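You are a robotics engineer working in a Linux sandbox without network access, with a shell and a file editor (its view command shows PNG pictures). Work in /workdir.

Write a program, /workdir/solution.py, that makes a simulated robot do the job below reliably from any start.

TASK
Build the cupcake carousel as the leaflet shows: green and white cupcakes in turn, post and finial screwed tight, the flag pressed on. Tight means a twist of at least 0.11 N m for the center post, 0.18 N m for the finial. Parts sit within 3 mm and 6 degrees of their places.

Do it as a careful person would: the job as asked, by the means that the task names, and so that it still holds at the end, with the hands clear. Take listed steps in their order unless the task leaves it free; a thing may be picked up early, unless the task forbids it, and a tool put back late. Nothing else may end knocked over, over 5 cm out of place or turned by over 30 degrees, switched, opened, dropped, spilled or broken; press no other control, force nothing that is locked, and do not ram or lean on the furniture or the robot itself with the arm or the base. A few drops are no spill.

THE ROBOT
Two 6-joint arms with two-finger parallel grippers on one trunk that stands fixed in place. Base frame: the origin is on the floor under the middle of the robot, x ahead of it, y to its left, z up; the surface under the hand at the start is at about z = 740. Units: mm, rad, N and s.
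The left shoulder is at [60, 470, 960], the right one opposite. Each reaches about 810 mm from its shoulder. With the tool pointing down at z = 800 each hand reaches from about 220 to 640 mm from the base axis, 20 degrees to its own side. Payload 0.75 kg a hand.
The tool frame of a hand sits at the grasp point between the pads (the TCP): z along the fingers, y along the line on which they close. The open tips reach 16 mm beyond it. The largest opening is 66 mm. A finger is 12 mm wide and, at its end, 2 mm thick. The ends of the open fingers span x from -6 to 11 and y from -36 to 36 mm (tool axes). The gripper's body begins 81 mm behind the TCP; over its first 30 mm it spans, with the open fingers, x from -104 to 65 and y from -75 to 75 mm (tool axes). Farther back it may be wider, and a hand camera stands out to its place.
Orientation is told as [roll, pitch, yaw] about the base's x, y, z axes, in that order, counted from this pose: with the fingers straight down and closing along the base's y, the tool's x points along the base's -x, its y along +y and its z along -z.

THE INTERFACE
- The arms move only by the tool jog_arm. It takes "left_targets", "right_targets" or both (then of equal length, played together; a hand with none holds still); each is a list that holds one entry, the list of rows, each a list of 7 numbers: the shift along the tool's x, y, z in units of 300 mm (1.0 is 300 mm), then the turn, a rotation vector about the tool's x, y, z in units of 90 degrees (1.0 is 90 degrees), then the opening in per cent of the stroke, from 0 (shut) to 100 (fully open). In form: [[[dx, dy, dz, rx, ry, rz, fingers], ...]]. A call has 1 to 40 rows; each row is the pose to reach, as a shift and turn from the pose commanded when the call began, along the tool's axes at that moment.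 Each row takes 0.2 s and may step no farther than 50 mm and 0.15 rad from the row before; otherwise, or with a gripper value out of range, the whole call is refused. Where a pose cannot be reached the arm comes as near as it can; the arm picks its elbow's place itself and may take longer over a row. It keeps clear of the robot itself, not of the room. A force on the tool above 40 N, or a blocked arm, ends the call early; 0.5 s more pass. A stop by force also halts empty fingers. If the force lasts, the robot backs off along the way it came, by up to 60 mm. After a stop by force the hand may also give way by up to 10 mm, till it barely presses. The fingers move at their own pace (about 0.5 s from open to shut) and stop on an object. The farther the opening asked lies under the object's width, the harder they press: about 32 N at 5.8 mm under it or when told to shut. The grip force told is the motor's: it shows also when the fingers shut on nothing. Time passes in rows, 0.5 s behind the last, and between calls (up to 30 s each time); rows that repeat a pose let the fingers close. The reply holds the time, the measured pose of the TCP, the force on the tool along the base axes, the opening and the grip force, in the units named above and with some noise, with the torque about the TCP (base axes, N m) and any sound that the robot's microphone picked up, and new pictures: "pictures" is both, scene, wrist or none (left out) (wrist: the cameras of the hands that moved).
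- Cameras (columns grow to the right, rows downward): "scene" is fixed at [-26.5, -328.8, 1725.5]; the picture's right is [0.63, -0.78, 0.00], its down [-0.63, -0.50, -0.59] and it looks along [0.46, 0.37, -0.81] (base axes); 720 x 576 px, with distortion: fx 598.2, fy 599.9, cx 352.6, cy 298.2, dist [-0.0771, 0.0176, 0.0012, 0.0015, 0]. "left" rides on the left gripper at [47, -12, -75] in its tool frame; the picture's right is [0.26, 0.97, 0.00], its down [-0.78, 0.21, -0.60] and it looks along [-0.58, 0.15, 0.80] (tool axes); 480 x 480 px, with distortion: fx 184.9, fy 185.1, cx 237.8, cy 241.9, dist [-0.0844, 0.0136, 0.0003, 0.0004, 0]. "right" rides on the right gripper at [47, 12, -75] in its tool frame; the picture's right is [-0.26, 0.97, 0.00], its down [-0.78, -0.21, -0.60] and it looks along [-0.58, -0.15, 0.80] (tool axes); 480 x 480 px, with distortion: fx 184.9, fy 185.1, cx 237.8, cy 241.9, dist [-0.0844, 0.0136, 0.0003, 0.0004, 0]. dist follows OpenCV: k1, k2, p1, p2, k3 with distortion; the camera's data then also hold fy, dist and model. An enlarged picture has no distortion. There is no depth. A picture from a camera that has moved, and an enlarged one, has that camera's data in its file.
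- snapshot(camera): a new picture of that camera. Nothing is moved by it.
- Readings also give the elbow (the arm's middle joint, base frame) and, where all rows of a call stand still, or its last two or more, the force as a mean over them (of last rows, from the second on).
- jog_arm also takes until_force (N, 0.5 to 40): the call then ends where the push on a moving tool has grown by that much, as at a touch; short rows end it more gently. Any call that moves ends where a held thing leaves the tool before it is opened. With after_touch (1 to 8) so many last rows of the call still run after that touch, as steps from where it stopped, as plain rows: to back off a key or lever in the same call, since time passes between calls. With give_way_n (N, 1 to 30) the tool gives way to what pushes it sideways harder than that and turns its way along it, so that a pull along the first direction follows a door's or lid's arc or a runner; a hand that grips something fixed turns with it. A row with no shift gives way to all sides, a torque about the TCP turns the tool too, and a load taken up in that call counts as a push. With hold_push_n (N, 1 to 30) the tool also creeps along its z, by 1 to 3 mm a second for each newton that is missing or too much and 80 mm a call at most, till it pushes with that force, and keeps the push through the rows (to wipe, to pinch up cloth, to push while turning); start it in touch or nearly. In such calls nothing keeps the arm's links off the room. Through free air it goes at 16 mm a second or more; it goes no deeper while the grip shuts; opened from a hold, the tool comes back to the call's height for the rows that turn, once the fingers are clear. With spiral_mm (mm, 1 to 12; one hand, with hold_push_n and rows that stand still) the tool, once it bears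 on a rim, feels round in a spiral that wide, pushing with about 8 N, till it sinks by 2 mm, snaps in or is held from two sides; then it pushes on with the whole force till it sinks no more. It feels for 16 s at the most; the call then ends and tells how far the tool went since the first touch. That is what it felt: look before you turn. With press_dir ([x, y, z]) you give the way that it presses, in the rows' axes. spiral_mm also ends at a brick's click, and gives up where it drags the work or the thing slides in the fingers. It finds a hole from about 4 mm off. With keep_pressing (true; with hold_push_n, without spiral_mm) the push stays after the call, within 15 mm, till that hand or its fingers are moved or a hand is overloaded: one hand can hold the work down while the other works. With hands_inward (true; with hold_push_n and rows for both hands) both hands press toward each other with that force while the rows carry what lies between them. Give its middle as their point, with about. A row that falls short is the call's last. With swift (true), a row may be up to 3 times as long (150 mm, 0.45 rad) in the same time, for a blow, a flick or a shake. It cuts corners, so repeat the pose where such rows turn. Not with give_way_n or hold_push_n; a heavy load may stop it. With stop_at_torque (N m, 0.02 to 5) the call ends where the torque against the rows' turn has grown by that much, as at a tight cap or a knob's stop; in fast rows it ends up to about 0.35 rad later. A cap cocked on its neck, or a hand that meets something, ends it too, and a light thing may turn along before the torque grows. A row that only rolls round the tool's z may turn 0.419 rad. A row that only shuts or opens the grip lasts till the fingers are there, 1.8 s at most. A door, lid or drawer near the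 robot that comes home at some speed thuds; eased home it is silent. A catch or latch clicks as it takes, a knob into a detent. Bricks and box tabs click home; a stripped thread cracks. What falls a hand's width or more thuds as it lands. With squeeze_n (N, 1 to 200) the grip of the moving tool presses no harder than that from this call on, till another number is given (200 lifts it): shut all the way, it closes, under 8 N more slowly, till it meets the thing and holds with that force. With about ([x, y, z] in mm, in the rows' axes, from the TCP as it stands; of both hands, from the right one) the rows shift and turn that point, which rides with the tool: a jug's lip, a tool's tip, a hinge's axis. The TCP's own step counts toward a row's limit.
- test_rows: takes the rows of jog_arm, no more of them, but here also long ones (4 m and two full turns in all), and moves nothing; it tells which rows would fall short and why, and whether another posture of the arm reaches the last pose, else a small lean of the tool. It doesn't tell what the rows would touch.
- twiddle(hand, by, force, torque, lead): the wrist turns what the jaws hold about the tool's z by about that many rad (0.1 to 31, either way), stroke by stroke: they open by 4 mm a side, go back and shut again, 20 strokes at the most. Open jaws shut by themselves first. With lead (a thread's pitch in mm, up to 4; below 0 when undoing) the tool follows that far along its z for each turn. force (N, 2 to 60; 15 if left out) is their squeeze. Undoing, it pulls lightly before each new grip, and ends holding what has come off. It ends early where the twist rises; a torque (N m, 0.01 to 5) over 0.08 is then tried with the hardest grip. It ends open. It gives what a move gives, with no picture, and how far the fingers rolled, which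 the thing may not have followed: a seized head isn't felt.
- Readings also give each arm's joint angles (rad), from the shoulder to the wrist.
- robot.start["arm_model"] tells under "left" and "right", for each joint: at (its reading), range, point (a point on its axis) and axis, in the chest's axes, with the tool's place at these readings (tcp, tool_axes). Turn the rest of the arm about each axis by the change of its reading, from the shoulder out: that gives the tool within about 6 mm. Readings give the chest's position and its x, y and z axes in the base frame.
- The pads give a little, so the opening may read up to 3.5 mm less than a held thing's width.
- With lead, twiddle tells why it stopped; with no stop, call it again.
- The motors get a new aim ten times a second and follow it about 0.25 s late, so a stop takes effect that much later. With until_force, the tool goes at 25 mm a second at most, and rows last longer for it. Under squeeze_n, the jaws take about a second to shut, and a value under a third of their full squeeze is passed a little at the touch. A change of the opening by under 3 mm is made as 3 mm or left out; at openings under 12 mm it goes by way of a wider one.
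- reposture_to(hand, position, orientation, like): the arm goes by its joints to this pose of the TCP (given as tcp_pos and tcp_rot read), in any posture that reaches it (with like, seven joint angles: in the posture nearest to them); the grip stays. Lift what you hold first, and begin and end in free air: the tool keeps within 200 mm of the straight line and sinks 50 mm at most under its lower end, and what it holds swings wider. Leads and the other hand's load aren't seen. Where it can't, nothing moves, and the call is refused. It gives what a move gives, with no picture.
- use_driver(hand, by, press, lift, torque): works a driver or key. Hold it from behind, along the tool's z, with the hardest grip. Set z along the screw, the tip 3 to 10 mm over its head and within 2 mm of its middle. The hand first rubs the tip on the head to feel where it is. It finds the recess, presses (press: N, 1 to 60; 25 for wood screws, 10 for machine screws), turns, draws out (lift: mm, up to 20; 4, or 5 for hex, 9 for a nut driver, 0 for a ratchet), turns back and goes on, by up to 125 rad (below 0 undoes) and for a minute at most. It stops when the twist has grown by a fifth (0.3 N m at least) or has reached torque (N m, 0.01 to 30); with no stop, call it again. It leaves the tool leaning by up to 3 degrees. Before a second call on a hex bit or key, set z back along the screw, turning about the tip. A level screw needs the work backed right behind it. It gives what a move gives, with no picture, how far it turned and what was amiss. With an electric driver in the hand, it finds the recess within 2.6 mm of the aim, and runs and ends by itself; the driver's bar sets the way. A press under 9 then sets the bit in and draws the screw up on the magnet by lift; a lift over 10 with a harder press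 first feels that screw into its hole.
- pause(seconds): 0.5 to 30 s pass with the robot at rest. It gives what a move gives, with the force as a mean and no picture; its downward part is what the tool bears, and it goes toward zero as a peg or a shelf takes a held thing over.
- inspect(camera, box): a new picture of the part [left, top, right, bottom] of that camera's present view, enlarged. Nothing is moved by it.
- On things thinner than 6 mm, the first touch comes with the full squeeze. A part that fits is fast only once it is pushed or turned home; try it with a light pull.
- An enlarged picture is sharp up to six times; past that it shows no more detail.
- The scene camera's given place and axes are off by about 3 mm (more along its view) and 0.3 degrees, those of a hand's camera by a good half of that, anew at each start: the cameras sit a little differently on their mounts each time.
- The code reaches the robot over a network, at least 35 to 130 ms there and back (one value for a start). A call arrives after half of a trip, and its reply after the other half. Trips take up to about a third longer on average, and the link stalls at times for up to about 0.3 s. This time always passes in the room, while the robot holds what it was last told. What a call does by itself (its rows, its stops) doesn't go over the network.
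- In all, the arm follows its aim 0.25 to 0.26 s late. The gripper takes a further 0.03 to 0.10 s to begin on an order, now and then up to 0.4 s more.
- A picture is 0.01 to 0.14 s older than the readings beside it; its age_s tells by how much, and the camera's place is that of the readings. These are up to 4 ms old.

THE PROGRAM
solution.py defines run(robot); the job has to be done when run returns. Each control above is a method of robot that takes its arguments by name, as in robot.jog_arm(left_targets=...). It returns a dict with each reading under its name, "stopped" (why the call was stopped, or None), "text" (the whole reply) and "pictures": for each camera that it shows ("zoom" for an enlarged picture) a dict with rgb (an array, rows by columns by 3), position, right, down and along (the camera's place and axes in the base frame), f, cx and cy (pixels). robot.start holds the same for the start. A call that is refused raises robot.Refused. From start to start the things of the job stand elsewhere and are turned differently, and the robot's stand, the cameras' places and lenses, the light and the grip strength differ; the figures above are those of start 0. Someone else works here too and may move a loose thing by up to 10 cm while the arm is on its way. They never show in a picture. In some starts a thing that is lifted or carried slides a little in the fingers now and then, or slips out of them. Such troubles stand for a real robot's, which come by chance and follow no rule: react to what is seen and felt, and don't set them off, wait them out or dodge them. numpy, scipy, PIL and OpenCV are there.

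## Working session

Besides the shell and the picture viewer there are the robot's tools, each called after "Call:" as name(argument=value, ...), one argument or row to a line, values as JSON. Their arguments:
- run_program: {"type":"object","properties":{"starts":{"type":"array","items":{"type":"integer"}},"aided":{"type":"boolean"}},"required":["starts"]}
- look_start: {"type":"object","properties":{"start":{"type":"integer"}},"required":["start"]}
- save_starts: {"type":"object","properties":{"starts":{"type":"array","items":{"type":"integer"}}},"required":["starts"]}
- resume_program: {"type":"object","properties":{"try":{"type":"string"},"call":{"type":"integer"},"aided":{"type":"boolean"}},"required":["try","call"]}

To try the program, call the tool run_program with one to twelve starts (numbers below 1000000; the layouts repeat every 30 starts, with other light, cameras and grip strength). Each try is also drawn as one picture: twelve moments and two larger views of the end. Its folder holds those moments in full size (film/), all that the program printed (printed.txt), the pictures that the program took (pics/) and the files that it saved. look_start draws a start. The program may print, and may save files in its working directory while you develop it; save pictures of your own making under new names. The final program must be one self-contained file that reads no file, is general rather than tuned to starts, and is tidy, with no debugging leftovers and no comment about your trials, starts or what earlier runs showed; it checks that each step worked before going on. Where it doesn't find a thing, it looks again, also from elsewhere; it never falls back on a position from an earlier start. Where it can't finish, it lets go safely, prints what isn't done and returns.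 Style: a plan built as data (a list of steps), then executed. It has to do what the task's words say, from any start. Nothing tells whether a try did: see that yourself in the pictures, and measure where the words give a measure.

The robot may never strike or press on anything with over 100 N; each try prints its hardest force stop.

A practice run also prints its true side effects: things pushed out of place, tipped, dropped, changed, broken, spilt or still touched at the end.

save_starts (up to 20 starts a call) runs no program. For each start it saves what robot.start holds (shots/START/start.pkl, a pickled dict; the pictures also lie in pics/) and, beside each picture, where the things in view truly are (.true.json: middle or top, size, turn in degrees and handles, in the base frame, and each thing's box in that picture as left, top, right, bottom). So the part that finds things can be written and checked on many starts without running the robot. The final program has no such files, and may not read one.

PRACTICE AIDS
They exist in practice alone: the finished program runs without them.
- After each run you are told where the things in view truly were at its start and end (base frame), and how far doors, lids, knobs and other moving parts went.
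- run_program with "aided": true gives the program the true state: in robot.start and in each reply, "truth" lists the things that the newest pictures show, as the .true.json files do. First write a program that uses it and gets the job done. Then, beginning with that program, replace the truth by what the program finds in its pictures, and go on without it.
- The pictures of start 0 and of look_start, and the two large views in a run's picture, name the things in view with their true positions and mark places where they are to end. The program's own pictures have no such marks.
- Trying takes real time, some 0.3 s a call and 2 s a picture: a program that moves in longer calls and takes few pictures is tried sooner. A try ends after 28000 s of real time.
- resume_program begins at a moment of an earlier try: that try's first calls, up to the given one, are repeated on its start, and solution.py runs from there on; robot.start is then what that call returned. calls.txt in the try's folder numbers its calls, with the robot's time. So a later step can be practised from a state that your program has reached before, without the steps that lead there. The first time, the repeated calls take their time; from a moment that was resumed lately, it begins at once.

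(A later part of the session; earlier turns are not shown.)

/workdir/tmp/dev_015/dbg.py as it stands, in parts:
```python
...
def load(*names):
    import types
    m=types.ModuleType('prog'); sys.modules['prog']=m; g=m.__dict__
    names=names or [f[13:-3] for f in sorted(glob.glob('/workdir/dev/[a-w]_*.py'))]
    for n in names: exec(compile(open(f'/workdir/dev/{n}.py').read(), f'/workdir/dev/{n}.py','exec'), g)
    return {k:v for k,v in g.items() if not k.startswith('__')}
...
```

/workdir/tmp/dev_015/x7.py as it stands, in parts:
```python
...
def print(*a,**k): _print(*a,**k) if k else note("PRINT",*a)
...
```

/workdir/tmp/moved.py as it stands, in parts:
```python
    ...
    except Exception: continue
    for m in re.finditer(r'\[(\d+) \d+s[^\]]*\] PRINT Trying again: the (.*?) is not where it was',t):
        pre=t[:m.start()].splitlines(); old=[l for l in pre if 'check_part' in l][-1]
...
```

Call:
run_program(
  starts=[90,92,93,94,96,98,99,102,103,106,108,109],
  aided=true,
)

```text
start 90: the program ran to its end; ended at 1875 s after 1157 calls; force stops 0; side effects: none; picture: runs/016_start90/film.png
truly, at the start (base frame, mm): mirror drum middle [402.0, -385.0, 800.0], turned -19.0 degrees; mini cupcake middle [293.0, 491.0, 766.0], turned -105.0 degrees; mini cupcake middle [458.0, 324.0, 766.0], turned -32.0 degrees; mini cupcake middle [473.0, 415.0, 766.0], turned -27.0 degrees; mini cupcake middle [321.0, 328.0, 766.0], turned -22.0 degrees; mini cupcake middle [397.0, 608.0, 766.0], turned 66.0 degrees; mini cupcake middle [640.0, 635.0, 766.0], turned 119.0 degrees; twisted pole middle [572.0, 512.0, 810.0], turned -84.0 degrees; twisted pole middle [577.0, 472.0, 810.0], turned -84.0 degrees; twisted pole middle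 [581.0, 432.0, 810.0], turned -84.0 degrees; twisted pole middle [585.0, 392.0, 810.0], turned -84.0 degrees; twisted pole middle [590.0, 353.0, 810.0], turned -84.0 degrees; twisted pole middle [594.0, 313.0, 810.0], turned -84.0 degrees; striped canopy middle [571.0, -174.0, 774.0], turned 178.0 degrees; center post middle [284.0, -45.0, 842.0], turned -75.0 degrees; finial middle [291.0, 9.0, 754.0], turned 171.0 degrees
truly, at the end (base frame, mm): mini cupcake middle [478.0, 91.0, 786.0], turned -10.0 degrees; mini cupcake middle [411.0, 92.0, 786.0], turned -37.0 degrees; mini cupcake middle [378.0, 150.0, 786.0], turned -169.0 degrees; twisted pole middle [358.0, 200.0, 828.0], turned -49.0 degrees; twisted pole middle [358.0, 100.0, 828.0], turned -99.0 degrees; twisted pole middle [444.0, 50.0, 828.0], turned -92.0 degrees; twisted pole middle [445.0, 250.0, 828.0], turned -77.0 degrees; twisted pole middle [531.0, 200.0, 828.0], turned -92.0 degrees; twisted pole middle [531.0, 100.0, 828.0], turned -103.0 degrees; striped canopy middle [445.0, 150.0, 900.0], turned 149.0 degrees; finial middle [445.0, 150.0, 953.0], turned -175.0 degrees; pennant flag middle [430.0, 154.0, 991.0], turned 164.0 degrees; pole block middle [583.0, 413.0, 750.0], turned -84.0 degrees; peg block middle [302.0, -114.0, 750.0], turned -75.0 degrees
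steps done 17 t 1875.3

start 92: the program ran to its end; ended at 3457 s after 1664 calls; force stops 0; side effects: cc finial on the floor; picture: runs/016_start92/film.png
truly, at the start (base frame, mm): mirror drum middle [345.0, -413.0, 800.0], turned 51.0 degrees; mini cupcake middle [468.0, 551.0, 766.0], turned -138.0 degrees; mini cupcake middle [611.0, 12.0, 766.0], turned -147.0 degrees; mini cupcake middle [436.0, 310.0, 766.0], turned 81.0 degrees; mini cupcake middle [351.0, 302.0, 766.0], turned 3.0 degrees; mini cupcake middle [561.0, 525.0, 766.0], turned -32.0 degrees; mini cupcake middle [646.0, 270.0, 766.0], turned 70.0 degrees; twisted pole middle [554.0, 410.0, 810.0], turned -87.0 degrees; twisted pole middle [556.0, 370.0, 810.0], turned -87.0 degrees; twisted pole middle [558.0, 330.0, 810.0], turned -87.0 degrees; twisted pole middle [560.0, 290.0, 810.0], turned -87.0 degrees; twisted pole middle [562.0, 250.0, 810.0], turned -87.0 degrees; twisted pole middle [564.0, 210.0, 810.0], turned -87.0 degrees; striped canopy middle [581.0, -260.0, 774.0], turned -79.0 degrees; center post middle [330.0, -188.0, 842.0], turned -100.0 degrees; finial middle [272.0, -13.0, 754.0], turned 165.0 degrees
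truly, at the end (base frame, mm): mirror drum middle [445.0, 51.0, 820.0], turned -32.0 degrees; mini cupcake middle [412.0, 108.0, 786.0], turned -176.0 degrees; mini cupcake middle [512.0, 49.0, 786.0], turned -133.0 degrees; mini cupcake middle [480.0, -8.0, 786.0], turned -145.0 degrees; mini cupcake middle [411.0, -7.0, 786.0], turned -29.0 degrees; mini cupcake middle [379.0, 51.0, 786.0], turned 43.0 degrees; twisted pole middle [532.0, 100.0, 828.0], turned -124.0 degrees; twisted pole middle [445.0, 150.0, 828.0], turned -87.0 degrees; twisted pole middle [358.0, 100.0, 828.0], turned -140.0 degrees; twisted pole middle [359.0, 0.0, 828.0], turned -96.0 degrees; twisted pole middle [445.0, -50.0, 828.0], turned -122.0 degrees; twisted pole middle [532.0, 0.0, 828.0], turned -123.0 degrees; striped canopy middle [445.0, 51.0, 900.0], turned -90.0 degrees; center post middle [445.0, 50.0, 852.0], turned -92.0 degrees; pennant flag middle [322.0, -331.0, 780.0], turned -10.0 degrees; pole block middle [559.0, 310.0, 750.0], turned -87.0 degrees
steps done 15 t 3456.5

start 93: the program ran to its end; ended at 1782 s after 1076 calls; force stops 0; side effects: none; picture: runs/016_start93/film.png
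truly, at the start (base frame, mm): mirror drum middle [304.0, -380.0, 800.0], turned 41.0 degrees; mini cupcake middle [275.0, 152.0, 766.0], turned 105.0 degrees; mini cupcake middle [426.0, 456.0, 766.0], turned -60.0 degrees; mini cupcake middle [636.0, 263.0, 766.0], turned -44.0 degrees; mini cupcake middle [316.0, 342.0, 766.0], turned -92.0 degrees; mini cupcake middle [632.0, 373.0, 766.0], turned -161.0 degrees; mini cupcake middle [291.0, 418.0, 766.0], turned -137.0 degrees; twisted pole middle [543.0, 512.0, 810.0], turned -100.0 degrees; twisted pole middle [536.0, 473.0, 810.0], turned -100.0 degrees; twisted pole middle [530.0, 433.0, 810.0], turned -100.0 degrees; twisted pole middle [523.0, 394.0, 810.0], turned -100.0 degrees; twisted pole middle [516.0, 354.0, 810.0], turned -100.0 degrees; twisted pole middle [509.0, 315.0, 810.0], turned -100.0 degrees; striped canopy middle [551.0, -208.0, 774.0], turned 128.0 degrees; center post middle [333.0, -90.0, 842.0], turned -93.0 degrees; finial middle [277.0, -250.0, 753.0], turned 178.0 degrees
truly, at the end (base frame, mm): mini cupcake middle [412.0, 42.0, 786.0], turned -42.0 degrees; mini cupcake middle [378.0, 99.0, 786.0], turned 88.0 degrees; mini cupcake middle [412.0, 158.0, 786.0], turned 168.0 degrees; mini cupcake middle [479.0, 157.0, 786.0], turned 13.0 degrees; twisted pole middle [445.0, 0.0, 828.0], turned -149.0 degrees; twisted pole middle [532.0, 150.0, 828.0], turned -100.0 degrees; twisted pole middle [358.0, 150.0, 828.0], turned 153.0 degrees; twisted pole middle [358.0, 50.0, 828.0], turned -39.0 degrees; twisted pole middle [445.0, 200.0, 828.0], turned -99.0 degrees; twisted pole middle [531.0, 50.0, 828.0], turned -100.0 degrees; striped canopy middle [445.0, 100.0, 900.0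], turned -150.0 degrees; center post middle [445.0, 100.0, 852.0], turned -85.0 degrees; finial middle [445.0, 100.0, 953.0], turned 124.0 degrees; pennant flag middle [436.0, 87.0, 991.0], turned -123.0 degrees; peg block middle [328.0, -160.0, 750.0], turned -93.0 degrees; pole block middle [524.0, 414.0, 750.0], turned -100.0 degrees
steps done 17 t 1781.7

start 94: the program ran to its end; ended at 726 s after 312 calls; force stops 0; side effects: none; picture: runs/016_start94/film.png
truly, at the start (base frame, mm): mirror drum middle [449.0, -434.0, 800.0], turned -173.0 degrees; mini cupcake middle [337.0, 180.0, 766.0], turned -123.0 degrees; mini cupcake middle [333.0, 22.0, 766.0], turned -105.0 degrees; mini cupcake middle [743.0, 456.0, 766.0], turned 87.0 degrees; mini cupcake middle [597.0, 240.0, 766.0], turned 125.0 degrees; mini cupcake middle [382.0, 275.0, 766.0], turned 20.0 degrees; mini cupcake middle [328.0, 350.0, 766.0], turned 39.0 degrees; twisted pole middle [531.0, 494.0, 810.0], turned -90.0 degrees; twisted pole middle [531.0, 454.0, 810.0], turned -90.0 degrees; twisted pole middle [531.0, 414.0, 810.0], turned -90.0 degrees; twisted pole middle [531.0, 374.0, 810.0], turned -90.0 degrees; twisted pole middle [531.0, 334.0, 810.0], turned -90.0 degrees; twisted pole middle [531.0, 294.0, 810.0], turned -90.0 degrees; striped canopy middle [521.0, -215.0, 774.0], turned 179.0 degrees; center post middle [329.0, -178.0, 842.0], turned -86.0 degrees; finial middle [287.0, -359.0, 754.0], turned -153.0 degrees
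truly, at the end (base frame, mm): mirror drum middle [449.0, -434.0, 800.0], turned -173.0 degrees; mini cupcake middle [337.0, 180.0, 766.0], turned -123.0 degrees; mini cupcake middle [333.0, 22.0, 766.0], turned -105.0 degrees; mini cupcake middle [743.0, 456.0, 766.0], turned 87.0 degrees; mini cupcake middle [597.0, 240.0, 766.0], turned 125.0 degrees; mini cupcake middle [382.0, 275.0, 766.0], turned 20.0 degrees; mini cupcake middle [328.0, 350.0, 766.0], turned 39.0 degrees; twisted pole middle [531.0, 494.0, 810.0], turned -90.0 degrees; twisted pole middle [531.0, 454.0, 810.0], turned -90.0 degrees; twisted pole middle [531.0, 414.0, 810.0], turned -90.0 degrees; twisted pole middle [531.0, 374.0, 810.0], turned -90.0 degrees; twisted pole middle [531.0, 334.0, 810.0], turned -90.0 degrees; twisted pole middle [531.0, 294.0, 810.0], turned -90.0 degrees; striped canopy middle [521.0, -215.0, 774.0], turned 179.0 degrees; center post middle [421.0, -78.0, 764.0], turned 162.0 degrees; finial middle [287.0, -359.0, 754.0], turned -153.0 degrees
steps done 0 t 725.9

start 96: the program ran to its end; ended at 831 s after 321 calls; force stops 0; side effects: none; picture: runs/016_start96/film.png
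truly, at the start (base frame, mm): mirror drum middle [434.0, -328.0, 800.0], turned 68.0 degrees; mini cupcake middle [345.0, 312.0, 766.0], turned 157.0 degrees; mini cupcake middle [334.0, -36.0, 766.0], turned 169.0 degrees; mini cupcake middle [475.0, 396.0, 766.0], turned -72.0 degrees; mini cupcake middle [460.0, 216.0, 766.0], turned -22.0 degrees; mini cupcake middle [412.0, 320.0, 766.0], turned 22.0 degrees; mini cupcake middle [378.0, 424.0, 766.0], turned 171.0 degrees; twisted pole middle [638.0, 433.0, 810.0], turned -101.0 degrees; twisted pole middle [631.0, 393.0, 810.0], turned -101.0 degrees; twisted pole middle [624.0, 354.0, 810.0], turned -101.0 degrees; twisted pole middle [616.0, 315.0, 810.0], turned -101.0 degrees; twisted pole middle [609.0, 275.0, 810.0], turned -101.0 degrees; twisted pole middle [601.0, 236.0, 810.0], turned -101.0 degrees; striped canopy middle [637.0, -238.0, 774.0], turned -2.0 degrees; center post middle [352.0, -126.0, 842.0], turned -95.0 degrees; finial middle [416.0, -214.0, 754.0], turned 137.0 degrees
truly, at the end (base frame, mm): mirror drum middle [434.0, -328.0, 800.0], turned 68.0 degrees; mini cupcake middle [345.0, 312.0, 766.0], turned 157.0 degrees; mini cupcake middle [334.0, -36.0, 766.0], turned 169.0 degrees; mini cupcake middle [475.0, 396.0, 766.0], turned -72.0 degrees; mini cupcake middle [460.0, 216.0, 766.0], turned -22.0 degrees; mini cupcake middle [412.0, 320.0, 766.0], turned 22.0 degrees; mini cupcake middle [378.0, 424.0, 766.0], turned 171.0 degrees; twisted pole middle [638.0, 433.0, 810.0], turned -101.0 degrees; twisted pole middle [631.0, 393.0, 810.0], turned -101.0 degrees; twisted pole middle [624.0, 354.0, 810.0], turned -101.0 degrees; twisted pole middle [616.0, 315.0, 810.0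], turned -101.0 degrees; twisted pole middle [609.0, 275.0, 810.0], turned -101.0 degrees; twisted pole middle [601.0, 236.0, 810.0], turned -101.0 degrees; striped canopy middle [637.0, -238.0, 774.0], turned -2.0 degrees; center post middle [373.0, 46.0, 768.0], turned 180.0 degrees; finial middle [416.0, -214.0, 754.0], turned 137.0 degrees
steps done 0 t 831.3

start 98: the program ran to its end; ended at 3114 s after 1717 calls; force stops 0; side effects: none; picture: runs/016_start98/film.png
truly, at the start (base frame, mm): mirror drum middle [345.0, -445.0, 800.0], turned 106.0 degrees; mini cupcake middle [535.0, 276.0, 766.0], turned 123.0 degrees; mini cupcake middle [397.0, 422.0, 766.0], turned -18.0 degrees; mini cupcake middle [509.0, 469.0, 766.0], turned -39.0 degrees; mini cupcake middle [380.0, 282.0, 766.0], turned -145.0 degrees; mini cupcake middle [596.0, 365.0, 766.0], turned 90.0 degrees; mini cupcake middle [455.0, 341.0, 766.0], turned 109.0 degrees; twisted pole middle [673.0, 347.0, 810.0], turned -91.0 degrees; twisted pole middle [672.0, 307.0, 810.0], turned -91.0 degrees; twisted pole middle [672.0, 267.0, 810.0], turned -91.0 degrees; twisted pole middle [671.0, 227.0, 810.0], turned -91.0 degrees; twisted pole middle [671.0, 187.0, 810.0], turned -91.0 degrees; twisted pole middle [670.0, 147.0, 810.0], turned -91.0 degrees; striped canopy middle [598.0, -270.0, 774.0], turned 83.0 degrees; center post middle [364.0, -181.0, 842.0], turned -72.0 degrees; finial middle [293.0, -204.0, 754.0], turned 59.0 degrees
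truly, at the end (base frame, mm): mini cupcake middle [448.0, -5.0, 786.0], turned 16.0 degrees; mini cupcake middle [515.0, -10.0, 786.0], turned 113.0 degrees; mini cupcake middle [420.0, 55.0, 786.0], turned 82.0 degrees; twisted pole middle [566.0, -10.0, 828.0], turned -116.0 degrees; twisted pole middle [578.0, 89.0, 828.0], turned -87.0 degrees; twisted pole middle [474.0, -49.0, 828.0], turned -81.0 degrees; twisted pole middle [664.0, 34.0, 810.0], turned -71.0 degrees; twisted pole middle [684.0, -1.0, 810.0], turned -61.0 degrees; twisted pole middle [705.0, -35.0, 810.0], turned -61.0 degrees; striped canopy middle [486.0, 50.0, 900.0], turned 141.0 degrees; center post middle [486.0, 50.0, 852.0], turned -21.0 degrees; finial middle [486.0, 50.0, 953.0], turned 155.0 degrees; pennant flag middle [473.0, 41.0, 991.0], turned -146.0 degrees
steps done 14 t 3113.8

start 99: the program ran to its end; ended at 1735 s after 1125 calls; force stops 0; side effects: none; picture: runs/016_start99/film.png
truly, at the start (base frame, mm): mirror drum middle [418.0, -317.0, 800.0], turned -10.0 degrees; mini cupcake middle [504.0, 326.0, 766.0], turned 179.0 degrees; mini cupcake middle [379.0, 462.0, 766.0], turned 161.0 degrees; mini cupcake middle [424.0, 370.0, 766.0], turned -164.0 degrees; mini cupcake middle [583.0, 470.0, 766.0], turned -93.0 degrees; mini cupcake middle [413.0, 558.0, 766.0], turned 58.0 degrees; mini cupcake middle [496.0, 476.0, 766.0], turned -23.0 degrees; twisted pole middle [689.0, 469.0, 810.0], turned -102.0 degrees; twisted pole middle [681.0, 430.0, 810.0], turned -102.0 degrees; twisted pole middle [673.0, 391.0, 810.0], turned -102.0 degrees; twisted pole middle [665.0, 351.0, 810.0], turned -102.0 degrees; twisted pole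 middle [657.0, 312.0, 810.0], turned -102.0 degrees; twisted pole middle [649.0, 273.0, 810.0], turned -102.0 degrees; striped canopy middle [615.0, -232.0, 774.0], turned 94.0 degrees; center post middle [389.0, -71.0, 842.0], turned -99.0 degrees; finial middle [335.0, 46.0, 754.0], turned -137.0 degrees
truly, at the end (base frame, mm): mini cupcake middle [460.0, 43.0, 786.0], turned -160.0 degrees; mini cupcake middle [427.0, 100.0, 786.0], turned -33.0 degrees; twisted pole middle [494.0, 1.0, 828.0], turned -139.0 degrees; twisted pole middle [408.0, 151.0, 828.0], turned -119.0 degrees; twisted pole middle [408.0, 51.0, 828.0], turned -118.0 degrees; twisted pole middle [495.0, 200.0, 828.0], turned -95.0 degrees; twisted pole middle [581.0, 150.0, 828.0], turned -135.0 degrees; twisted pole middle [581.0, 50.0, 828.0], turned -124.0 degrees; striped canopy middle [494.0, 101.0, 900.0], turned 150.0 degrees; finial middle [494.0, 100.0, 953.0], turned 162.0 degrees; pennant flag middle [480.0, 108.0, 991.0], turned 151.0 degrees
steps done 17 t 1734.7

start 102: the program ran to its end; ended at 1068 s after 418 calls; force stops 0; side effects: none; picture: runs/016_start102/film.png
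truly, at the start (base frame, mm): mirror drum middle [418.0, -330.0, 800.0], turned 94.0 degrees; mini cupcake middle [340.0, -36.0, 766.0], turned 179.0 degrees; mini cupcake middle [401.0, 415.0, 766.0], turned -92.0 degrees; mini cupcake middle [700.0, 334.0, 766.0], turned -62.0 degrees; mini cupcake middle [315.0, 259.0, 766.0], turned -63.0 degrees; mini cupcake middle [404.0, 227.0, 766.0], turned -101.0 degrees; mini cupcake middle [392.0, 531.0, 766.0], turned 90.0 degrees; twisted pole middle [504.0, 392.0, 810.0], turned -62.0 degrees; twisted pole middle [523.0, 357.0, 810.0], turned -62.0 degrees; twisted pole middle [542.0, 322.0, 810.0], turned -62.0 degrees; twisted pole middle [561.0, 286.0, 810.0], turned -62.0 degrees; twisted pole middle [580.0, 251.0, 810.0], turned -62.0 degrees; twisted pole middle [599.0, 216.0, 810.0], turned -62.0 degrees; striped canopy middle [608.0, -286.0, 774.0], turned 81.0 degrees; center post middle [331.0, -118.0, 842.0], turned -80.0 degrees; finial middle [303.0, -415.0, 754.0], turned 109.0 degrees
truly, at the end (base frame, mm): mirror drum middle [418.0, -330.0, 800.0], turned 94.0 degrees; mini cupcake middle [340.0, -36.0, 766.0], turned 179.0 degrees; mini cupcake middle [401.0, 415.0, 766.0], turned -92.0 degrees; mini cupcake middle [700.0, 334.0, 766.0], turned -62.0 degrees; mini cupcake middle [315.0, 259.0, 766.0], turned -63.0 degrees; mini cupcake middle [404.0, 227.0, 766.0], turned -101.0 degrees; mini cupcake middle [392.0, 531.0, 766.0], turned 90.0 degrees; twisted pole middle [504.0, 392.0, 810.0], turned -62.0 degrees; twisted pole middle [523.0, 357.0, 810.0], turned -62.0 degrees; twisted pole middle [542.0, 322.0, 810.0], turned -62.0 degrees; twisted pole middle [561.0, 286.0, 810.0],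 turned -62.0 degrees; twisted pole middle [580.0, 251.0, 810.0], turned -62.0 degrees; twisted pole middle [599.0, 216.0, 810.0], turned -62.0 degrees; striped canopy middle [608.0, -286.0, 774.0], turned 81.0 degrees; center post middle [556.0, -78.0, 763.0], turned -29.0 degrees; finial middle [303.0, -415.0, 754.0], turned 109.0 degrees
steps done 0 t 1068.0

start 103: the program ran to its end; ended at 2545 s after 1290 calls; force stops 0; side effects: cc finial on the floor; picture: runs/016_start103/film.png
truly, at the start (base frame, mm): mirror drum middle [286.0, -443.0, 800.0], turned -154.0 degrees; mini cupcake middle [410.0, 373.0, 766.0], turned 135.0 degrees; mini cupcake middle [286.0, 41.0, 766.0], turned 19.0 degrees; mini cupcake middle [623.0, 198.0, 766.0], turned -82.0 degrees; mini cupcake middle [289.0, 152.0, 766.0], turned -104.0 degrees; mini cupcake middle [394.0, 489.0, 766.0], turned -31.0 degrees; mini cupcake middle [637.0, 348.0, 766.0], turned 57.0 degrees; twisted pole middle [534.0, 415.0, 810.0], turned -89.0 degrees; twisted pole middle [535.0, 375.0, 810.0], turned -89.0 degrees; twisted pole middle [536.0, 335.0, 810.0], turned -89.0 degrees; twisted pole middle [537.0, 295.0, 810.0], turned -89.0 degrees; twisted pole middle [538.0, 255.0, 810.0], turned -89.0 degrees; twisted pole middle [539.0, 215.0, 810.0], turned -89.0 degrees; striped canopy middle [541.0, -271.0, 774.0], turned -85.0 degrees; center post middle [285.0, -189.0, 842.0], turned -75.0 degrees; finial middle [275.0, -232.0, 764.0], turned -31.0 degrees
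truly, at the end (base frame, mm): mini cupcake middle [412.0, 108.0, 786.0], turned -98.0 degrees; mini cupcake middle [478.0, 108.0, 786.0], turned -139.0 degrees; mini cupcake middle [378.0, 50.0, 786.0], turned 116.0 degrees; twisted pole middle [531.0, 0.0, 828.0], turned -7.0 degrees; twisted pole middle [358.0, 100.0, 828.0], turned 131.0 degrees; twisted pole middle [445.0, -50.0, 828.0], turned -125.0 degrees; twisted pole middle [358.0, 0.0, 828.0], turned -94.0 degrees; twisted pole middle [445.0, 150.0, 828.0], turned -123.0 degrees; twisted pole middle [531.0, 100.0, 828.0], turned -113.0 degrees; striped canopy middle [445.0, 51.0, 900.0], turned 30.0 degrees; center post middle [445.0, 50.0, 852.0], turned 124.0 degrees; pennant flag middle [337.0, -321.0, 780.0], turned 16.0 degrees; peg block middle [300.0, -257.0, 750.0], turned -73.0 degrees
steps done 15 t 2544.6

start 106: the program ran to its end; ended at 2658 s after 1412 calls; force stops 2, the hardest at 46 N; side effects: none; picture: runs/016_start106/film.png
truly, at the start (base frame, mm): mirror drum middle [332.0, -392.0, 800.0], turned 158.0 degrees; mini cupcake middle [309.0, 438.0, 766.0], turned -86.0 degrees; mini cupcake middle [360.0, 364.0, 766.0], turned 81.0 degrees; mini cupcake middle [431.0, 581.0, 766.0], turned -95.0 degrees; mini cupcake middle [389.0, 303.0, 766.0], turned 93.0 degrees; mini cupcake middle [647.0, 445.0, 766.0], turned 55.0 degrees; mini cupcake middle [657.0, 526.0, 766.0], turned 172.0 degrees; twisted pole middle [494.0, 527.0, 810.0], turned -86.0 degrees; twisted pole middle [497.0, 488.0, 810.0], turned -86.0 degrees; twisted pole middle [499.0, 448.0, 810.0], turned -86.0 degrees; twisted pole middle [502.0, 408.0, 810.0], turned -86.0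 degrees; twisted pole middle [505.0, 368.0, 810.0], turned -86.0 degrees; twisted pole middle [507.0, 328.0, 810.0], turned -86.0 degrees; striped canopy middle [476.0, -190.0, 774.0], turned 94.0 degrees; center post middle [285.0, -118.0, 842.0], turned -88.0 degrees; finial middle [282.0, 48.0, 754.0], turned -176.0 degrees
truly, at the end (base frame, mm): mirror drum middle [445.0, 101.0, 820.0], turned 54.0 degrees; mini cupcake middle [412.0, 41.0, 786.0], turned 122.0 degrees; mini cupcake middle [379.0, 100.0, 786.0], turned -144.0 degrees; mini cupcake middle [479.0, 42.0, 786.0], turned 28.0 degrees; twisted pole middle [683.0, 173.0, 746.0], turned -47.0 degrees; twisted pole middle [360.0, 48.0, 828.0], turned -114.0 degrees; twisted pole middle [530.0, 152.0, 828.0], turned -2.0 degrees; twisted pole middle [448.0, 0.0, 828.0], turned 17.0 degrees; twisted pole middle [533.0, 52.0, 828.0], turned -94.0 degrees; striped canopy middle [445.0, 100.0, 900.0], turned 33.0 degrees; finial middle [445.0, 100.0, 953.0], turned 162.0 degrees; pennant flag middle [312.0, -56.0, 744.0], turned 110.0 degrees; pole block middle [501.0, 427.0, 750.0], turned -87.0 degrees
steps done 15 t 2658.1

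start 108: the program ran to its end; ended at 2336 s after 1386 calls; force stops 0; side effects: none; picture: runs/016_start108/film.png
truly, at the start (base frame, mm): mirror drum middle [391.0, -514.0, 800.0], turned -170.0 degrees; mini cupcake middle [475.0, 446.0, 766.0], turned 155.0 degrees; mini cupcake middle [383.0, 1.0, 766.0], turned 176.0 degrees; mini cupcake middle [511.0, 175.0, 766.0], turned -122.0 degrees; mini cupcake middle [401.0, 182.0, 766.0], turned 91.0 degrees; mini cupcake middle [455.0, 307.0, 766.0], turned -161.0 degrees; twisted pole middle [719.0, 297.0, 810.0], turned -110.0 degrees; twisted pole middle [705.0, 259.0, 810.0], turned -110.0 degrees; twisted pole middle [691.0, 222.0, 810.0], turned -110.0 degrees; twisted pole middle [678.0, 184.0, 810.0], turned -110.0 degrees; twisted pole middle [664.0, 147.0, 810.0], turned -110.0 degrees; twisted pole middle [650.0, 109.0, 810.0], turned -110.0 degrees; striped canopy middle [599.0, -339.0, 774.0], turned 168.0 degrees; center post middle [410.0, -244.0, 842.0], turned -91.0 degrees; finial middle [454.0, -520.0, 754.0], turned -72.0 degrees; pennant flag middle [424.0, -387.0, 780.0], turned -1.0 degrees
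truly, at the end (base frame, mm): mirror drum middle [551.0, -67.0, 820.0], turned 82.0 degrees; mini cupcake middle [596.0, -16.0, 786.0], turned 168.0 degrees; mini cupcake middle [617.0, -80.0, 786.0], turned 76.0 degrees; mini cupcake middle [486.0, -55.0, 786.0], turned 126.0 degrees; mini cupcake middle [507.0, -118.0, 786.0], turned 36.0 degrees; mini cupcake middle [573.0, -129.0, 786.0], turned 43.0 degrees; twisted pole middle [457.0, -100.0, 828.0], turned 162.0 degrees; twisted pole middle [570.0, 31.0, 828.0], turned -151.0 degrees; twisted pole middle [533.0, -165.0, 828.0], turned -168.0 degrees; twisted pole middle [475.0, -2.0, 828.0], turned -121.0 degrees; twisted pole middle [645.0, -34.0, 828.0], turned -177.0 degrees; twisted pole middle [627.0, -132.0, 828.0], turned -165.0 degrees; striped canopy middle [551.0, -66.0, 900.0], turned 139.0 degrees; finial middle [551.0, -67.0, 953.0], turned -99.0 degrees; pennant flag middle [536.0, -62.0, 991.0], turned 164.0 degrees
steps done 17 t 2335.6

start 109: the program ran to its end; ended at 1913 s after 1253 calls; force stops 0; side effects: none; picture: runs/016_start109/film.png
truly, at the start (base frame, mm): mirror drum middle [405.0, -456.0, 800.0], turned -169.0 degrees; mini cupcake middle [469.0, 300.0, 766.0], turned -56.0 degrees; mini cupcake middle [764.0, 354.0, 766.0], turned -5.0 degrees; mini cupcake middle [535.0, 355.0, 766.0], turned 86.0 degrees; mini cupcake middle [442.0, 482.0, 766.0], turned -119.0 degrees; mini cupcake middle [688.0, 189.0, 766.0], turned 147.0 degrees; mini cupcake middle [425.0, 158.0, 766.0], turned -89.0 degrees; twisted pole middle [602.0, 414.0, 810.0], turned -87.0 degrees; twisted pole middle [604.0, 374.0, 810.0], turned -87.0 degrees; twisted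 pole middle [606.0, 334.0, 810.0], turned -87.0 degrees; twisted pole middle [608.0, 294.0, 810.0], turned -87.0 degrees; twisted pole middle [610.0, 254.0, 810.0], turned -87.0 degrees; striped canopy middle [607.0, -370.0, 774.0], turned 172.0 degrees; center post middle [355.0, -171.0, 842.0], turned -83.0 degrees; finial middle [407.0, -229.0, 754.0], turned -13.0 degrees; pennant flag middle [387.0, -310.0, 780.0], turned 7.0 degrees
truly, at the end (base frame, mm): mirror drum middle [493.0, 0.0, 820.0], turned 170.0 degrees; mini cupcake middle [560.0, -3.0, 786.0], turned 175.0 degrees; mini cupcake middle [426.0, 0.0, 786.0], turned -19.0 degrees; mini cupcake middle [458.0, -57.0, 786.0], turned -54.0 degrees; mini cupcake middle [525.0, -59.0, 786.0], turned -117.0 degrees; mini cupcake middle [462.0, 58.0, 786.0], turned 143.0 degrees; mini cupcake middle [528.0, 56.0, 786.0], turned 114.0 degrees; twisted pole middle [405.0, -48.0, 828.0], turned -154.0 degrees; twisted pole middle [407.0, 52.0, 828.0], turned -94.0 degrees; twisted pole middle [578.0, -53.0, 828.0], turned -131.0 degrees; twisted pole middle [495.0, 100.0, 828.0], turned -111.0 degrees; twisted pole middle [581.0, 47.0, 828.0], turned -114.0 degrees; twisted pole middle [490.0, -100.0, 828.0], turned -180.0 degrees; striped canopy middle [493.0, 0.0, 900.0], turned -151.0 degrees; finial middle [493.0, 0.0, 953.0], turned -104.0 degrees; pennant flag middle [487.0, -15.0, 991.0], turned -112.0 degrees
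steps done 17 t 1913.2
```

```bash
cd /workdir; for d in runs/016_*; do echo "== $d"; grep -E "DROP|PRINT|Error|Trace" $d/note.txt | grep -v "on purpose\|slipped out" | sed 's/ r[0-9]* c[0-9]*\]/]/; s/PRINT Trying again: //; s/PRINT//' | cut -c1-100 | awk '{k=$0; sub(/^\[[^]]*\]/,"",k); if(k==p){n++}else{if(n)printf " x%d",n+1; printf "\n%s",$0; n=0}; p=k}' | head -30; echo; done
```

```text
== runs/016_start102

[95 172s] DROP center post from [467.   4. 799.] height 51
[154 309s] the center post is not where it was. x8
[414 1056s]  FAILED STEP center post the center post is not where it was
[416 1066s]  Giving up: dev.
[418 1068s]  Not done: center post, drum, green cupcake, white cupcake, white cupcake, green cupcake
== runs/016_start103

[117 248s] DROP center post from [384. -51. 806.] height 58
[170 392s] no hand can bring a center post to its place.
[473 970s] the white cupcake is not where it was.
[530 1084s] DROP white cupcake from [336. 138. 803.] height 63
[639 1286s] DROP white cupcake from [641. 352. 785.] height 44
[698 1413s] the white cupcake is not where it was.
[836 1634s] DROP pole from [473. 203. 806.] height 58
[917 1772s] the pole is not where it was.
[1029 1995s] DROP finial from [ 306. -221.  804.] height 40
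[1089 2122s] the fingers missed the finial. x6
[1276 2512s] the finial needs another grip.
[1286 2533s] the fingers missed the finial.
[1286 2533s]  FAILED STEP finial the fingers missed the finial
[1288 2542s]  Giving up: dev.
[1290 2545s]  Not done: finial, flag.
== runs/016_start106

[240 370s] DROP drum from [ 323. -363.  793.] height 55
[340 548s] DROP white cupcake from [656. 524. 784.] height 43
[445 741s] DROP green cupcake from [335. 369. 818.] height 77
[577 964s] DROP pole from [558. 412. 789.] height 46
[724 1172s] no hand can bring a pole to its place. x4
[830 1424s] the hand does not get to the pole.
[855 1479s] no hand can bring a pole to its place. x5
[951 1718s]  FAILED STEP pole no hand can bring a pole to its place
[989 1770s] no hand can bring a finial to its place.
[1208 2196s] DROP flag from [ 340. -207.  816.] height 66
[1235 2257s] the flag is not where it was. x3
[1339 2536s] the flag does not go into its place.
[1344 2556s] the right arm was stopped: stopped in row 15 (right hand): the force on the tool passed
[1375 2597s] the flag does not go into its place.
[1379 2605s] the right arm was stopped: stopped in row 12 (right hand): the force on the tool passed
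[1408 2643s] the flag is not where it was.
[1408 2643s]  FAILED STEP flag the flag is not where it was
[1412 2658s]  Not done: pole, flag.
== runs/016_start108

[261 379s] DROP drum from [ 400. -511.  772.] height 33
[313 456s] no hand can bring a green cupcake to its place.
[345 540s] DROP green cupcake from [ 446. -111.  812.] height 71
[407 682s] DROP white cupcake from [565. 463. 774.] height 33
[620 1044s] the pole is not where it was. x2
[744 1289s] DROP pole from [726. 295. 786.] height 41
[778 1370s] the pole is not where it was. x2
[1045 1819s] DROP finial from [ 528. -464.  799.] height 48
[1386 2336s]  The carousel is built.
== runs/016_start109

[268 379s] DROP drum from [ 479. -288.  815.] height 76
[362 560s] DROP white cupcake from [443. 366. 791.] height 50
[467 747s] DROP green cupcake from [467. 196. 807.] height 66
[518 836s] no hand can bring a green cupcake to its place.
[715 1114s] DROP pole from [562. 217. 780.] height 36
[765 1200s] the pole is not where it was.
[914 1411s] DROP finial from [ 425. -233.  785.] height 32
[1253 1913s]  The carousel is built.
== runs/016_start90

[228 332s] DROP drum from [ 481. -283.  777.] height 38
[297 462s] DROP green cupcake from [476. 415. 771.] height 30
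[400 637s] the green cupcake is not where it was.
[432 703s] DROP green cupcake from [440. 431. 804.] height 63
[700 1108s] DROP pole from [555. 481. 790.] height 43
[728 1162s] no hand can bring a pole to its place. x2
[862 1407s] DROP finial from [286.  -7. 797.] height 46
[1157 1875s]  The carousel is built.
== runs/016_start92

[72 118s] DROP center post from [417. -41. 801.] height 53
[125 242s] the center post is not where it was. x6
[664 1420s] DROP white cupcake from [608.  16. 778.] height 36
[750 1637s] DROP green cupcake from [561. 527. 773.] height 33
[995 2022s] DROP pole from [519. 297. 808.] height 60
[1029 2099s] the pole is not where it was. x6
[1324 2746s] the finial is not where it was.
[1377 2862s] no finial is in sight.
[1433 2980s] the fingers missed the finial. x8
[1659 3443s]  FAILED STEP finial the fingers missed the finial
[1662 3454s]  Giving up: dev.
[1664 3456s]  Not done: finial, flag.
== runs/016_start93

[236 364s] DROP drum from [ 299. -384.  770.] height 32
[274 435s] the drum does not go into its place.
[284 452s] a pose was out of reach.
[327 527s] DROP green cupcake from [632. 259. 778.] height 36
[505 836s] DROP white cupcake from [344. 249. 790.] height 49
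[671 1092s] DROP pole from [497. 434. 800.] height 53
[810 1330s] DROP finial from [ 299. -246.  815.] height 63
[1076 1782s]  The carousel is built.
== runs/016_start94

[71 121s] DROP center post from [ 326. -177.  780.] height 32
[139 275s] the center post is not where it was. x8
[308 718s]  FAILED STEP center post the center post is not where it was
[310 724s]  Giving up: dev.
[312 726s]  Not done: center post, drum, green cupcake, white cupcake, white cupcake, green cupcake,
== runs/016_start96

[73 121s] DROP center post from [475.  15. 788.] height 40
[107 207s] the center post is not where it was. x8
[317 820s]  FAILED STEP center post the center post is not where it was
[319 829s]  Giving up: dev.
[321 831s]  Not done: center post, drum, green cupcake, white cupcake, white cupcake, green cupcake,
== runs/016_start98

[73 116s] DROP center post from [416. -96. 828.] height 80
[390 622s] DROP white cupcake from [387. 283. 771.] height 30
[478 775s] DROP green cupcake from [530. 193. 800.] height 59
[561 906s] DROP pole from [679. 348. 775.] height 32
[577 929s] the pole can't be put there as it is held.
[616 980s] the pole does not go into its place.
[617 980s] the pole can't be put there as it is held.
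[647 1025s] the pole does not go into its place.
[678 1064s] the pole is not where it was.
[758 1183s] no hand can bring a pole to its place. x10
[948 1595s]  FAILED STEP pole no hand can bring a pole to its place
[950 1604s] no hand can bring a pole to its place. x10
[1139 2030s]  FAILED STEP pole no hand can bring a pole to its place
[1141 2040s] no hand can bring a pole to its place. x2
[1185 2140s] the pole needs another grip.
[1185 2140s] no hand can bring a pole to its place. x7
[1312 2414s]  FAILED STEP pole no hand can bring a pole to its place
[1331 2470s] the canopy can't be put there as it is held. x2
[1422 2614s] DROP finial from [ 308. -189.  782.] height 29
[1717 3114s]  Not done: pole, pole, pole.
== runs/016_start99

[223 338s] DROP drum from [ 462. -167.  809.] height 70
[425 654s] DROP green cupcake from [422. 337. 774.] height 34
[487 774s] DROP white cupcake from [406. 370. 781.] height 40
[695 1040s] the hand does not get to the pole.
[730 1108s] DROP pole from [536. 306. 771.] height 28
[1045 1604s] DROP flag from [ 371. -210.  788.] height 39
[1125 1735s]  The carousel is built.
```

```bash
cd /workdir; for s in 94 96 102 92; do echo == $s; grep -E "check_part|take_stock|look_closely|choose" runs/016_start$s/note.txt | sed -n 5,16p | sed -E "s/take_stock.*(\('cen'[^)]*\)).*/stock \1/" | cut -c1-170; done; ls runs/016_start94/v0* | tail -8
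```

```text
== 94
[87 142s r225 c34] stock ('cen', 327, -179)
[101 175s r279 c52] stock ('cen', 327, -179)
[137 256s r391 c69] stock ('cen', 419, -106)
[137 256s r395 c70] choose [1] seat[497.  50. 760.] [6] -> (left center post T[  0.   0. 135.] lean30 seat[497.  50. 760.]) 
[139 275s r404 c70] check_part left center post -> 0.07 mid[ 418.7 -106.1  831.5] true r post[  2.  28. -67.] slant0
[161 319s r491 c88] stock ('cen', 411, -145)
[161 319s r493 c88] choose [1] seat[497.  50. 760.] [6] -> (left center post T[ -2.4   4.2 116.4] lean37 seat[497.  50. 760.]) 
[163 341s r504 c89] check_part left center post -> 0.03 mid[ 411.2 -145.   831.5] true r post[ 10.  67. -67.] slant0
[185 385s r574 c105] stock ('cen', 410, -147)
[185 385s r577 c106] choose [1] seat[497.  50. 760.] [6] -> (left center post T[  0.   0. 135.] lean-45 seat[497.  50. 760.]) 
[188 412s r590 c106] check_part left center post -> 0.06 mid[ 410.4 -147.5  831.5] true r post[ 11.  69. -67.] slant0
[210 458s r671 c120] stock ('cen', 412, -140)
== 96
[98 169s r235 c34] stock ('cen', 707, 594)
[101 186s r250 c39] check_part left center post True -> 0.34 mid[678.4 516.  753. ] true d pole[-40. -83.  57.] slant90
[104 197s r265 c43] check_part left center post True -> 0.24 mid[678.4 516.  753. ] true d pole[-40. -83.  57.] slant90
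[107 207s r283 c48] check_part left center post True -> 0.25 mid[678.4 516.  753. ] true d pole[-40. -83.  57.] slant90
[107 207s r283 c48] look_closely center post RAISES the center post is not where it was
[128 257s r342 c62] stock ('cen', 668, 425)
[131 274s r358 c67] check_part left center post True -> 0.32 mid[675.2 503.9 760.5] true d pole[-37. -71.  49.] slant89
[134 284s r384 c73] check_part left center post True -> 0.33 mid[673.6 504.2 761.9] true d pole[-36. -71.  48.] slant87
[137 296s r409 c79] check_part left center post True -> 0.28 mid[673.6 504.2 761.9] true d pole[-36. -71.  48.] slant87
[137 296s r409 c79] look_closely center post RAISES the center post is not where it was
[158 342s r492 c95] stock ('cen', 646, 391)
[161 361s r513 c101] check_part left center post True -> 0.18 mid[675.  467.2 747.3] true d pole[-37. -34.  63.] slant91
== 102
[87 157s r232 c39] check_part left center post -> 0.80 mid[ 337.  -120.1  830. ] true r post[-6.  2. 12.] slant0
[120 215s r308 c52] take_stock [11] -> False [('bas', 501, 48), ('can', 613, -288), ('dru', 423, -332), ('pol', 530, 355), ('pol', 587, 249), ('pol', 511, 390), ('pol', 5
[145 268s r380 c71] stock ('cen', 568, 302)
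[148 289s r399 c76] check_part left center post True -> 0.24 mid[582.6 382.1 744.1] true d pole[-60. -25.  66.] slant94
[151 298s r415 c82] check_part left center post True -> 0.19 mid[582.6 382.1 744.1] true d pole[-60. -25.  66.] slant94
[154 309s r428 c88] check_part left center post True -> 0.19 mid[582.6 382.1 744.1] true d pole[-60. -25.  66.] slant94
[154 309s r428 c88] look_closely center post RAISES the center post is not where it was
[175 353s r517 c108] stock ('cen', 574, 286)
[178 376s r551 c114] check_part left center post True -> 0.25 mid[588.6 366.4 744.9] true d pole[-47. -44.  65.] slant94
[181 387s r572 c120] check_part left center post True -> 0.23 mid[588.6 366.4 744.9] true d pole[-47. -44.  65.] slant94
[184 396s r591 c126] check_part left center post True -> 0.22 mid[588.6 366.4 744.9] true d pole[-47. -44.  65.] slant94
[184 396s r591 c126] look_closely center post RAISES the center post is not where it was
== 92
[88 146s r222 c32] stock ('cen', 420, -37)
[116 206s r311 c48] stock ('cen', 580, 470)
[119 223s r327 c52] check_part left center post True -> 0.33 mid[603.4 546.8 753.7] true upcake[-42. -22.  12.] slant86
[122 232s r343 c58] check_part left center post True -> 0.21 mid[603.4 546.8 753.7] true upcake[-42. -22.  12.] slant86
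[125 242s r360 c63] check_part left center post True -> 0.30 mid[603.4 546.8 753.7] true upcake[-42. -22.  12.] slant86
[125 242s r360 c63] look_closely center post RAISES the center post is not where it was
[146 294s r423 c79] stock ('cen', 576, 272)
[149 314s r442 c84] check_part left center post True -> 0.30 mid[605.3 347.9 749.8] true d pole[-47. -18.  60.] slant91
[152 324s r473 c91] check_part left center post True -> 0.30 mid[605.3 347.9 749.8] true d pole[-47. -18.  60.] slant91
[155 335s r500 c98] check_part left center post True -> 0.36 mid[605.7 347.9 750.2] true d pole[-48. -18.  60.] slant92
[155 335s r500 c98] look_closely center post RAISES the center post is not where it was
[176 388s r573 c111] stock ('cen', 168, -34)
runs/016_start94/v0139_part.jpg
runs/016_start94/v0163_part.jpg
runs/016_start94/v0188_part.jpg
runs/016_start94/v0212_part.jpg
runs/016_start94/v0236_part.jpg
runs/016_start94/v0260_part.jpg
runs/016_start94/v0284_part.jpg
runs/016_start94/v0308_part.jpg
```

```bash
cd /workdir; ls runs/016_start94/pics | sed -n '95,125p' | tr '\n' ' '; ls runs/016_start94/pics | wc -l; ls runs/016_start94; cat dev/mont.py; cat tmp/off.py
```

```text
100_left.json 100_left.png 102_zoom.json 102_zoom.png 103_zoom.json 103_zoom.png 104_zoom.json 104_zoom.png 107_left.json 107_left.png 109_left.json 109_left.png 111_left.json 111_left.png 114_left.json 114_left.png 116_left.json 116_left.png 119_zoom.json 119_zoom.png 120_zoom.json 120_zoom.png 121_zoom.json 121_zoom.png 125_zoom.json 125_zoom.png 126_zoom.json 126_zoom.png 127_zoom.json 127_zoom.png 135_zoom.json 322
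calls.txt
film
film.png
log.pkl
note.txt
pics
printed.txt
solution.py
v0064_part.jpg
v0066_part.jpg
v0070_grip.jpg
v0075_grip.jpg
v0106_seat.jpg
v0115_seat.jpg
v0139_part.jpg
v0163_part.jpg
v0188_part.jpg
v0212_part.jpg
v0236_part.jpg
v0260_part.jpg
v0284_part.jpg
v0308_part.jpg
import sys, cv2, numpy as np
def mont(files, cols=None, out='tmp/a.jpg', h=None, width=1900):
    ims=[cv2.imread(f) if isinstance(f,str) else f for f in files]
    if h: ims=[cv2.resize(i,(max(int(i.shape[1]*h/i.shape[0]),1),h),interpolation=cv2.INTER_AREA) for i in ims]
    rows=[[]]
    for i in ims:
        if rows[-1] and (len(rows[-1])==cols if cols else sum(j.shape[1] for j in rows[-1])+i.shape[1]>width): rows.append([])
        rows[-1].append(i)
    W=max(sum(j.shape[1] for j in r) for r in rows); H=[max(j.shape[0] for j in r) for r in rows]
    M=np.zeros((sum(H),W,3),np.uint8); y=0
    for r,hh in zip(rows,H):
        x=0
        for i in r: M[y:y+i.shape[0],x:x+i.shape[1]]=i; x+=i.shape[1]
        y+=hh
    s=min(1,2000/max(M.shape[:2]))
    if s<1: M=cv2.resize(M,None,fx=s,fy=s,interpolation=cv2.INTER_AREA)
    cv2.imwrite(out,M,[cv2.IMWRITE_JPEG_QUALITY,92])
if __name__=='__main__':
    mont(sys.argv[3:], int(sys.argv[1]) or None, h=int(sys.argv[2]) or None)
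# replays the dumped looks at the flag
import sys,glob,pickle,os; sys.path[:0]=['/workdir','/workdir/tmp','/workdir/dev']
import numpy as np, cv2, importlib.util
from lg import load
os.makedirs('/workdir/tmp/off',exist_ok=True); os.chdir('/workdir/tmp/off')
import solution as S
from mont import mont
K={k.name:k for k in [S.BASE,*S.STOCK]}
class Stub:
    n=0; t=0; truth=None; shots=None
    def __init__(s,start): s.start=start
    def nxt(s,camera,**k):
        p=dict(s.q.pop(0)[1]); p['rgb']=cv2.imdecode(p['rgb'],1); return dict(pictures={'zoom':p,camera:p})
    snapshot=inspect=nxt
BS={}
def builder(d):
    if d not in BS:
        st=load(d)[0]['rep']
        for p in st['pictures'].values(): p['rgb']=np.zeros((576,720,3) if p['f']>400 else (480,480,3),np.uint8)
        R=Stub(st); S.REC=R; BS[d]=(R,S.Builder(R))
    R,b=BS[d]; S.REC=R; S.B=b; S.ARMS=b.room.arms; return R,b
def restore(b,st):
    A=b.room.arms; P=[S.Part(K[n],o) for n,o,*_ in st['parts']]
    ref=lambda r: None if r is None else P[r] if isinstance(r,int) else A[r=='right'].grip
    for p,(n,o,c,r,d) in zip(P,st['parts']): p.parent=ref(r); p.change[:]=c; p.done=d
    for p,q in zip(P,st.get("squash",[])): p.squash=q
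    for a,s in zip(A,st['arms']): a.angles=s['angles']; a.errors[:]=s['errors']; a.trim[:]=s['trim']; a.gap=s['gap']; a.grip.offset=s['grip'][0]; a.grip.change[:]=s['grip'][1]; a.load=ref(s['load'])
    for c,(e,t) in zip((A[0].camera,A[1].camera,b.eyes.scene),st['cams']): c.errors[:]=e; c.tint=t
    b.room.parts=P; b.eyes.base=P[0]; return P
def replay(f,reset_grip=False):
    d=pickle.load(open(f,'rb')); R,b=builder(os.path.dirname(f)); P=restore(b,d['before']); arm=b.room.arms[d['arm']=='right']; part=P[d['part']]
    if reset_grip: arm.grip.offset=np.eye(4); arm.grip.change[:]=0
    R.q=list(d['shots']); args=[S.Seat(x[0],P[x[1]],S.Fitting(x[2])) if isinstance(x,tuple) else x for x in d['args']]
    before=part.pose; S.LAST.clear(); keep={}
    fn=RAW[d['name']]; r=fn(b.eyes,arm,*([] if d['name']=='check_grip' else [part]),*args)
    return d,r,before,part,arm,args,S.LAST.get('O')
import re
src=open('/workdir/solution.py').read()
def raw(name):
    f=getattr(S.Eyes,name)
    while f.__name__!=name: f=[c.cell_contents for c in f.__closure__ if callable(c.cell_contents) and getattr(c.cell_contents,'__name__','') in('g',name)][0]
    return f
RAW={n:raw(n) for n in('check_part','check_grip','check_seat')}
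if __name__=='__main__':
    ims=[]; tot=[]
    for f in sorted(glob.glob('/workdir/runs/%s_start*/s[0-9]*.pkl'%sys.argv[1])):
        if pickle.load(open(f,'rb'))['name']!=sys.argv[2]: continue
        d,r,before,part,arm,args,O=replay(f,sys.argv[2]=='check_grip')
        c=S.change_of(arm.grip.offset@S.nudge(arm.grip.change))
        if sys.argv[2]=='check_grip': print(f[18:-4],'%.2f (%.2f)'%(r,d['result']),c[:3].round(1),(c[3:]/S.DEG).round(1)); tot.append((r,S.length(c[:3])))
        elif sys.argv[2]=='check_seat': print(f[18:-4],'%.2f (%.2f)'%(r[0],d['result'][0]),S._rel(args[0],part),'held' if arm.load else '')
        else: print(f[18:-4],'%.2f (%.2f)'%(r,d['result']),(part.pose[:3,3]-before[:3,3]).round(1))
        ims.append(np.hstack([S._draw(o) for o in O]))
    if tot: print(np.mean(tot,0))
    mont(ims[:int(sys.argv[3]) if len(sys.argv)>3 else 40],None,'/workdir/tmp/a.jpg',300)
```

```bash
cd /workdir; python3 - <<'E'
import glob,json,cv2,sys,numpy as np
sys.path.insert(0,'dev'); from mont import mont
ims=[]
for s,n in ((94,139),(96,107),(102,154),(92,125),(103,170),(92,1029),(106,724),(106,1235),(108,620)):
    fs=sorted(glob.glob(f'runs/016_start{s}/pics/*_zoom.png'),key=lambda f:int(f.split('/')[-1].split('_')[0]))
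    c=[]
    for f in fs:
        j=json.load(open(f[:-3]+'json')); k=int(f.split('/')[-1].split('_')[0])
        if j['position'][2]>1500: c.append((k,f))
    ims.append((s,n,c))
    print(s,[k for k,f in c][:60])
E
```

```text
94 [6, 7, 8, 9, 10, 102, 103, 104, 119, 120, 121, 127, 137, 160, 161, 162, 187, 188, 189, 214, 215, 216, 242, 243, 244, 268, 269, 270, 294, 295, 296, 319, 320, 321, 345, 346, 347]
96 [6, 7, 8, 9, 10, 115, 116, 117, 121, 125, 129, 151, 152, 153, 157, 160, 164, 185, 186, 187, 191, 194, 197, 218, 219, 220, 224, 227, 230, 251, 252, 253, 257, 260, 263, 284, 285, 286, 289, 293, 296, 316, 317, 318, 322, 325, 328, 348, 349, 350, 354, 357, 360]
102 [6, 7, 8, 9, 10, 98, 99, 100, 141, 142, 143, 169, 170, 171, 175, 178, 182, 203, 204, 205, 209, 212, 215, 236, 237, 238, 242, 245, 248, 269, 270, 271, 296, 297, 298, 302, 305, 308, 328, 329, 330, 334, 337, 340, 360, 361, 362, 366, 369, 372, 392, 393, 394, 397, 401, 404, 424, 425, 426, 450]
92 []
103 [6, 7, 8, 9, 10, 97, 98, 99, 126, 127, 128, 166, 167, 168, 194, 195, 196, 200, 221, 222, 223, 248, 249, 250, 254, 257, 277, 294, 303, 309, 320, 341, 362, 407, 425, 433, 450, 464, 474, 479, 496, 504, 509, 512, 516, 519, 539, 540, 541, 555, 561, 566, 601, 602, 603, 617, 622, 627, 641, 648]
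92 []
106 [6, 7, 8, 9, 10, 93, 101, 111, 116, 128, 146, 164, 203, 239, 250, 259, 298, 299, 300, 303, 317, 330, 335, 350, 359, 363, 368, 404, 405, 406, 438, 446, 452, 466, 474, 480, 514, 515, 516, 531, 536, 541, 555, 561, 566, 580, 585, 590, 603, 611, 616, 651, 652, 653, 656, 669, 676, 681, 686, 699]
106 [6, 7, 8, 9, 10, 93, 101, 111, 116, 128, 146, 164, 203, 239, 250, 259, 298, 299, 300, 303, 317, 330, 335, 350, 359, 363, 368, 404, 405, 406, 438, 446, 452, 466, 474, 480, 514, 515, 516, 531, 536, 541, 555, 561, 566, 580, 585, 590, 603, 611, 616, 651, 652, 653, 656, 669, 676, 681, 686, 699]
108 []
```

```bash
cd /workdir; python3 dev/mont.py 3 500 runs/016_start94/pics/16[01]_zoom.png runs/016_start96/pics/11[56]_zoom.png runs/016_start102/pics/14[12]_zoom.png
```

```text
(no output)
```

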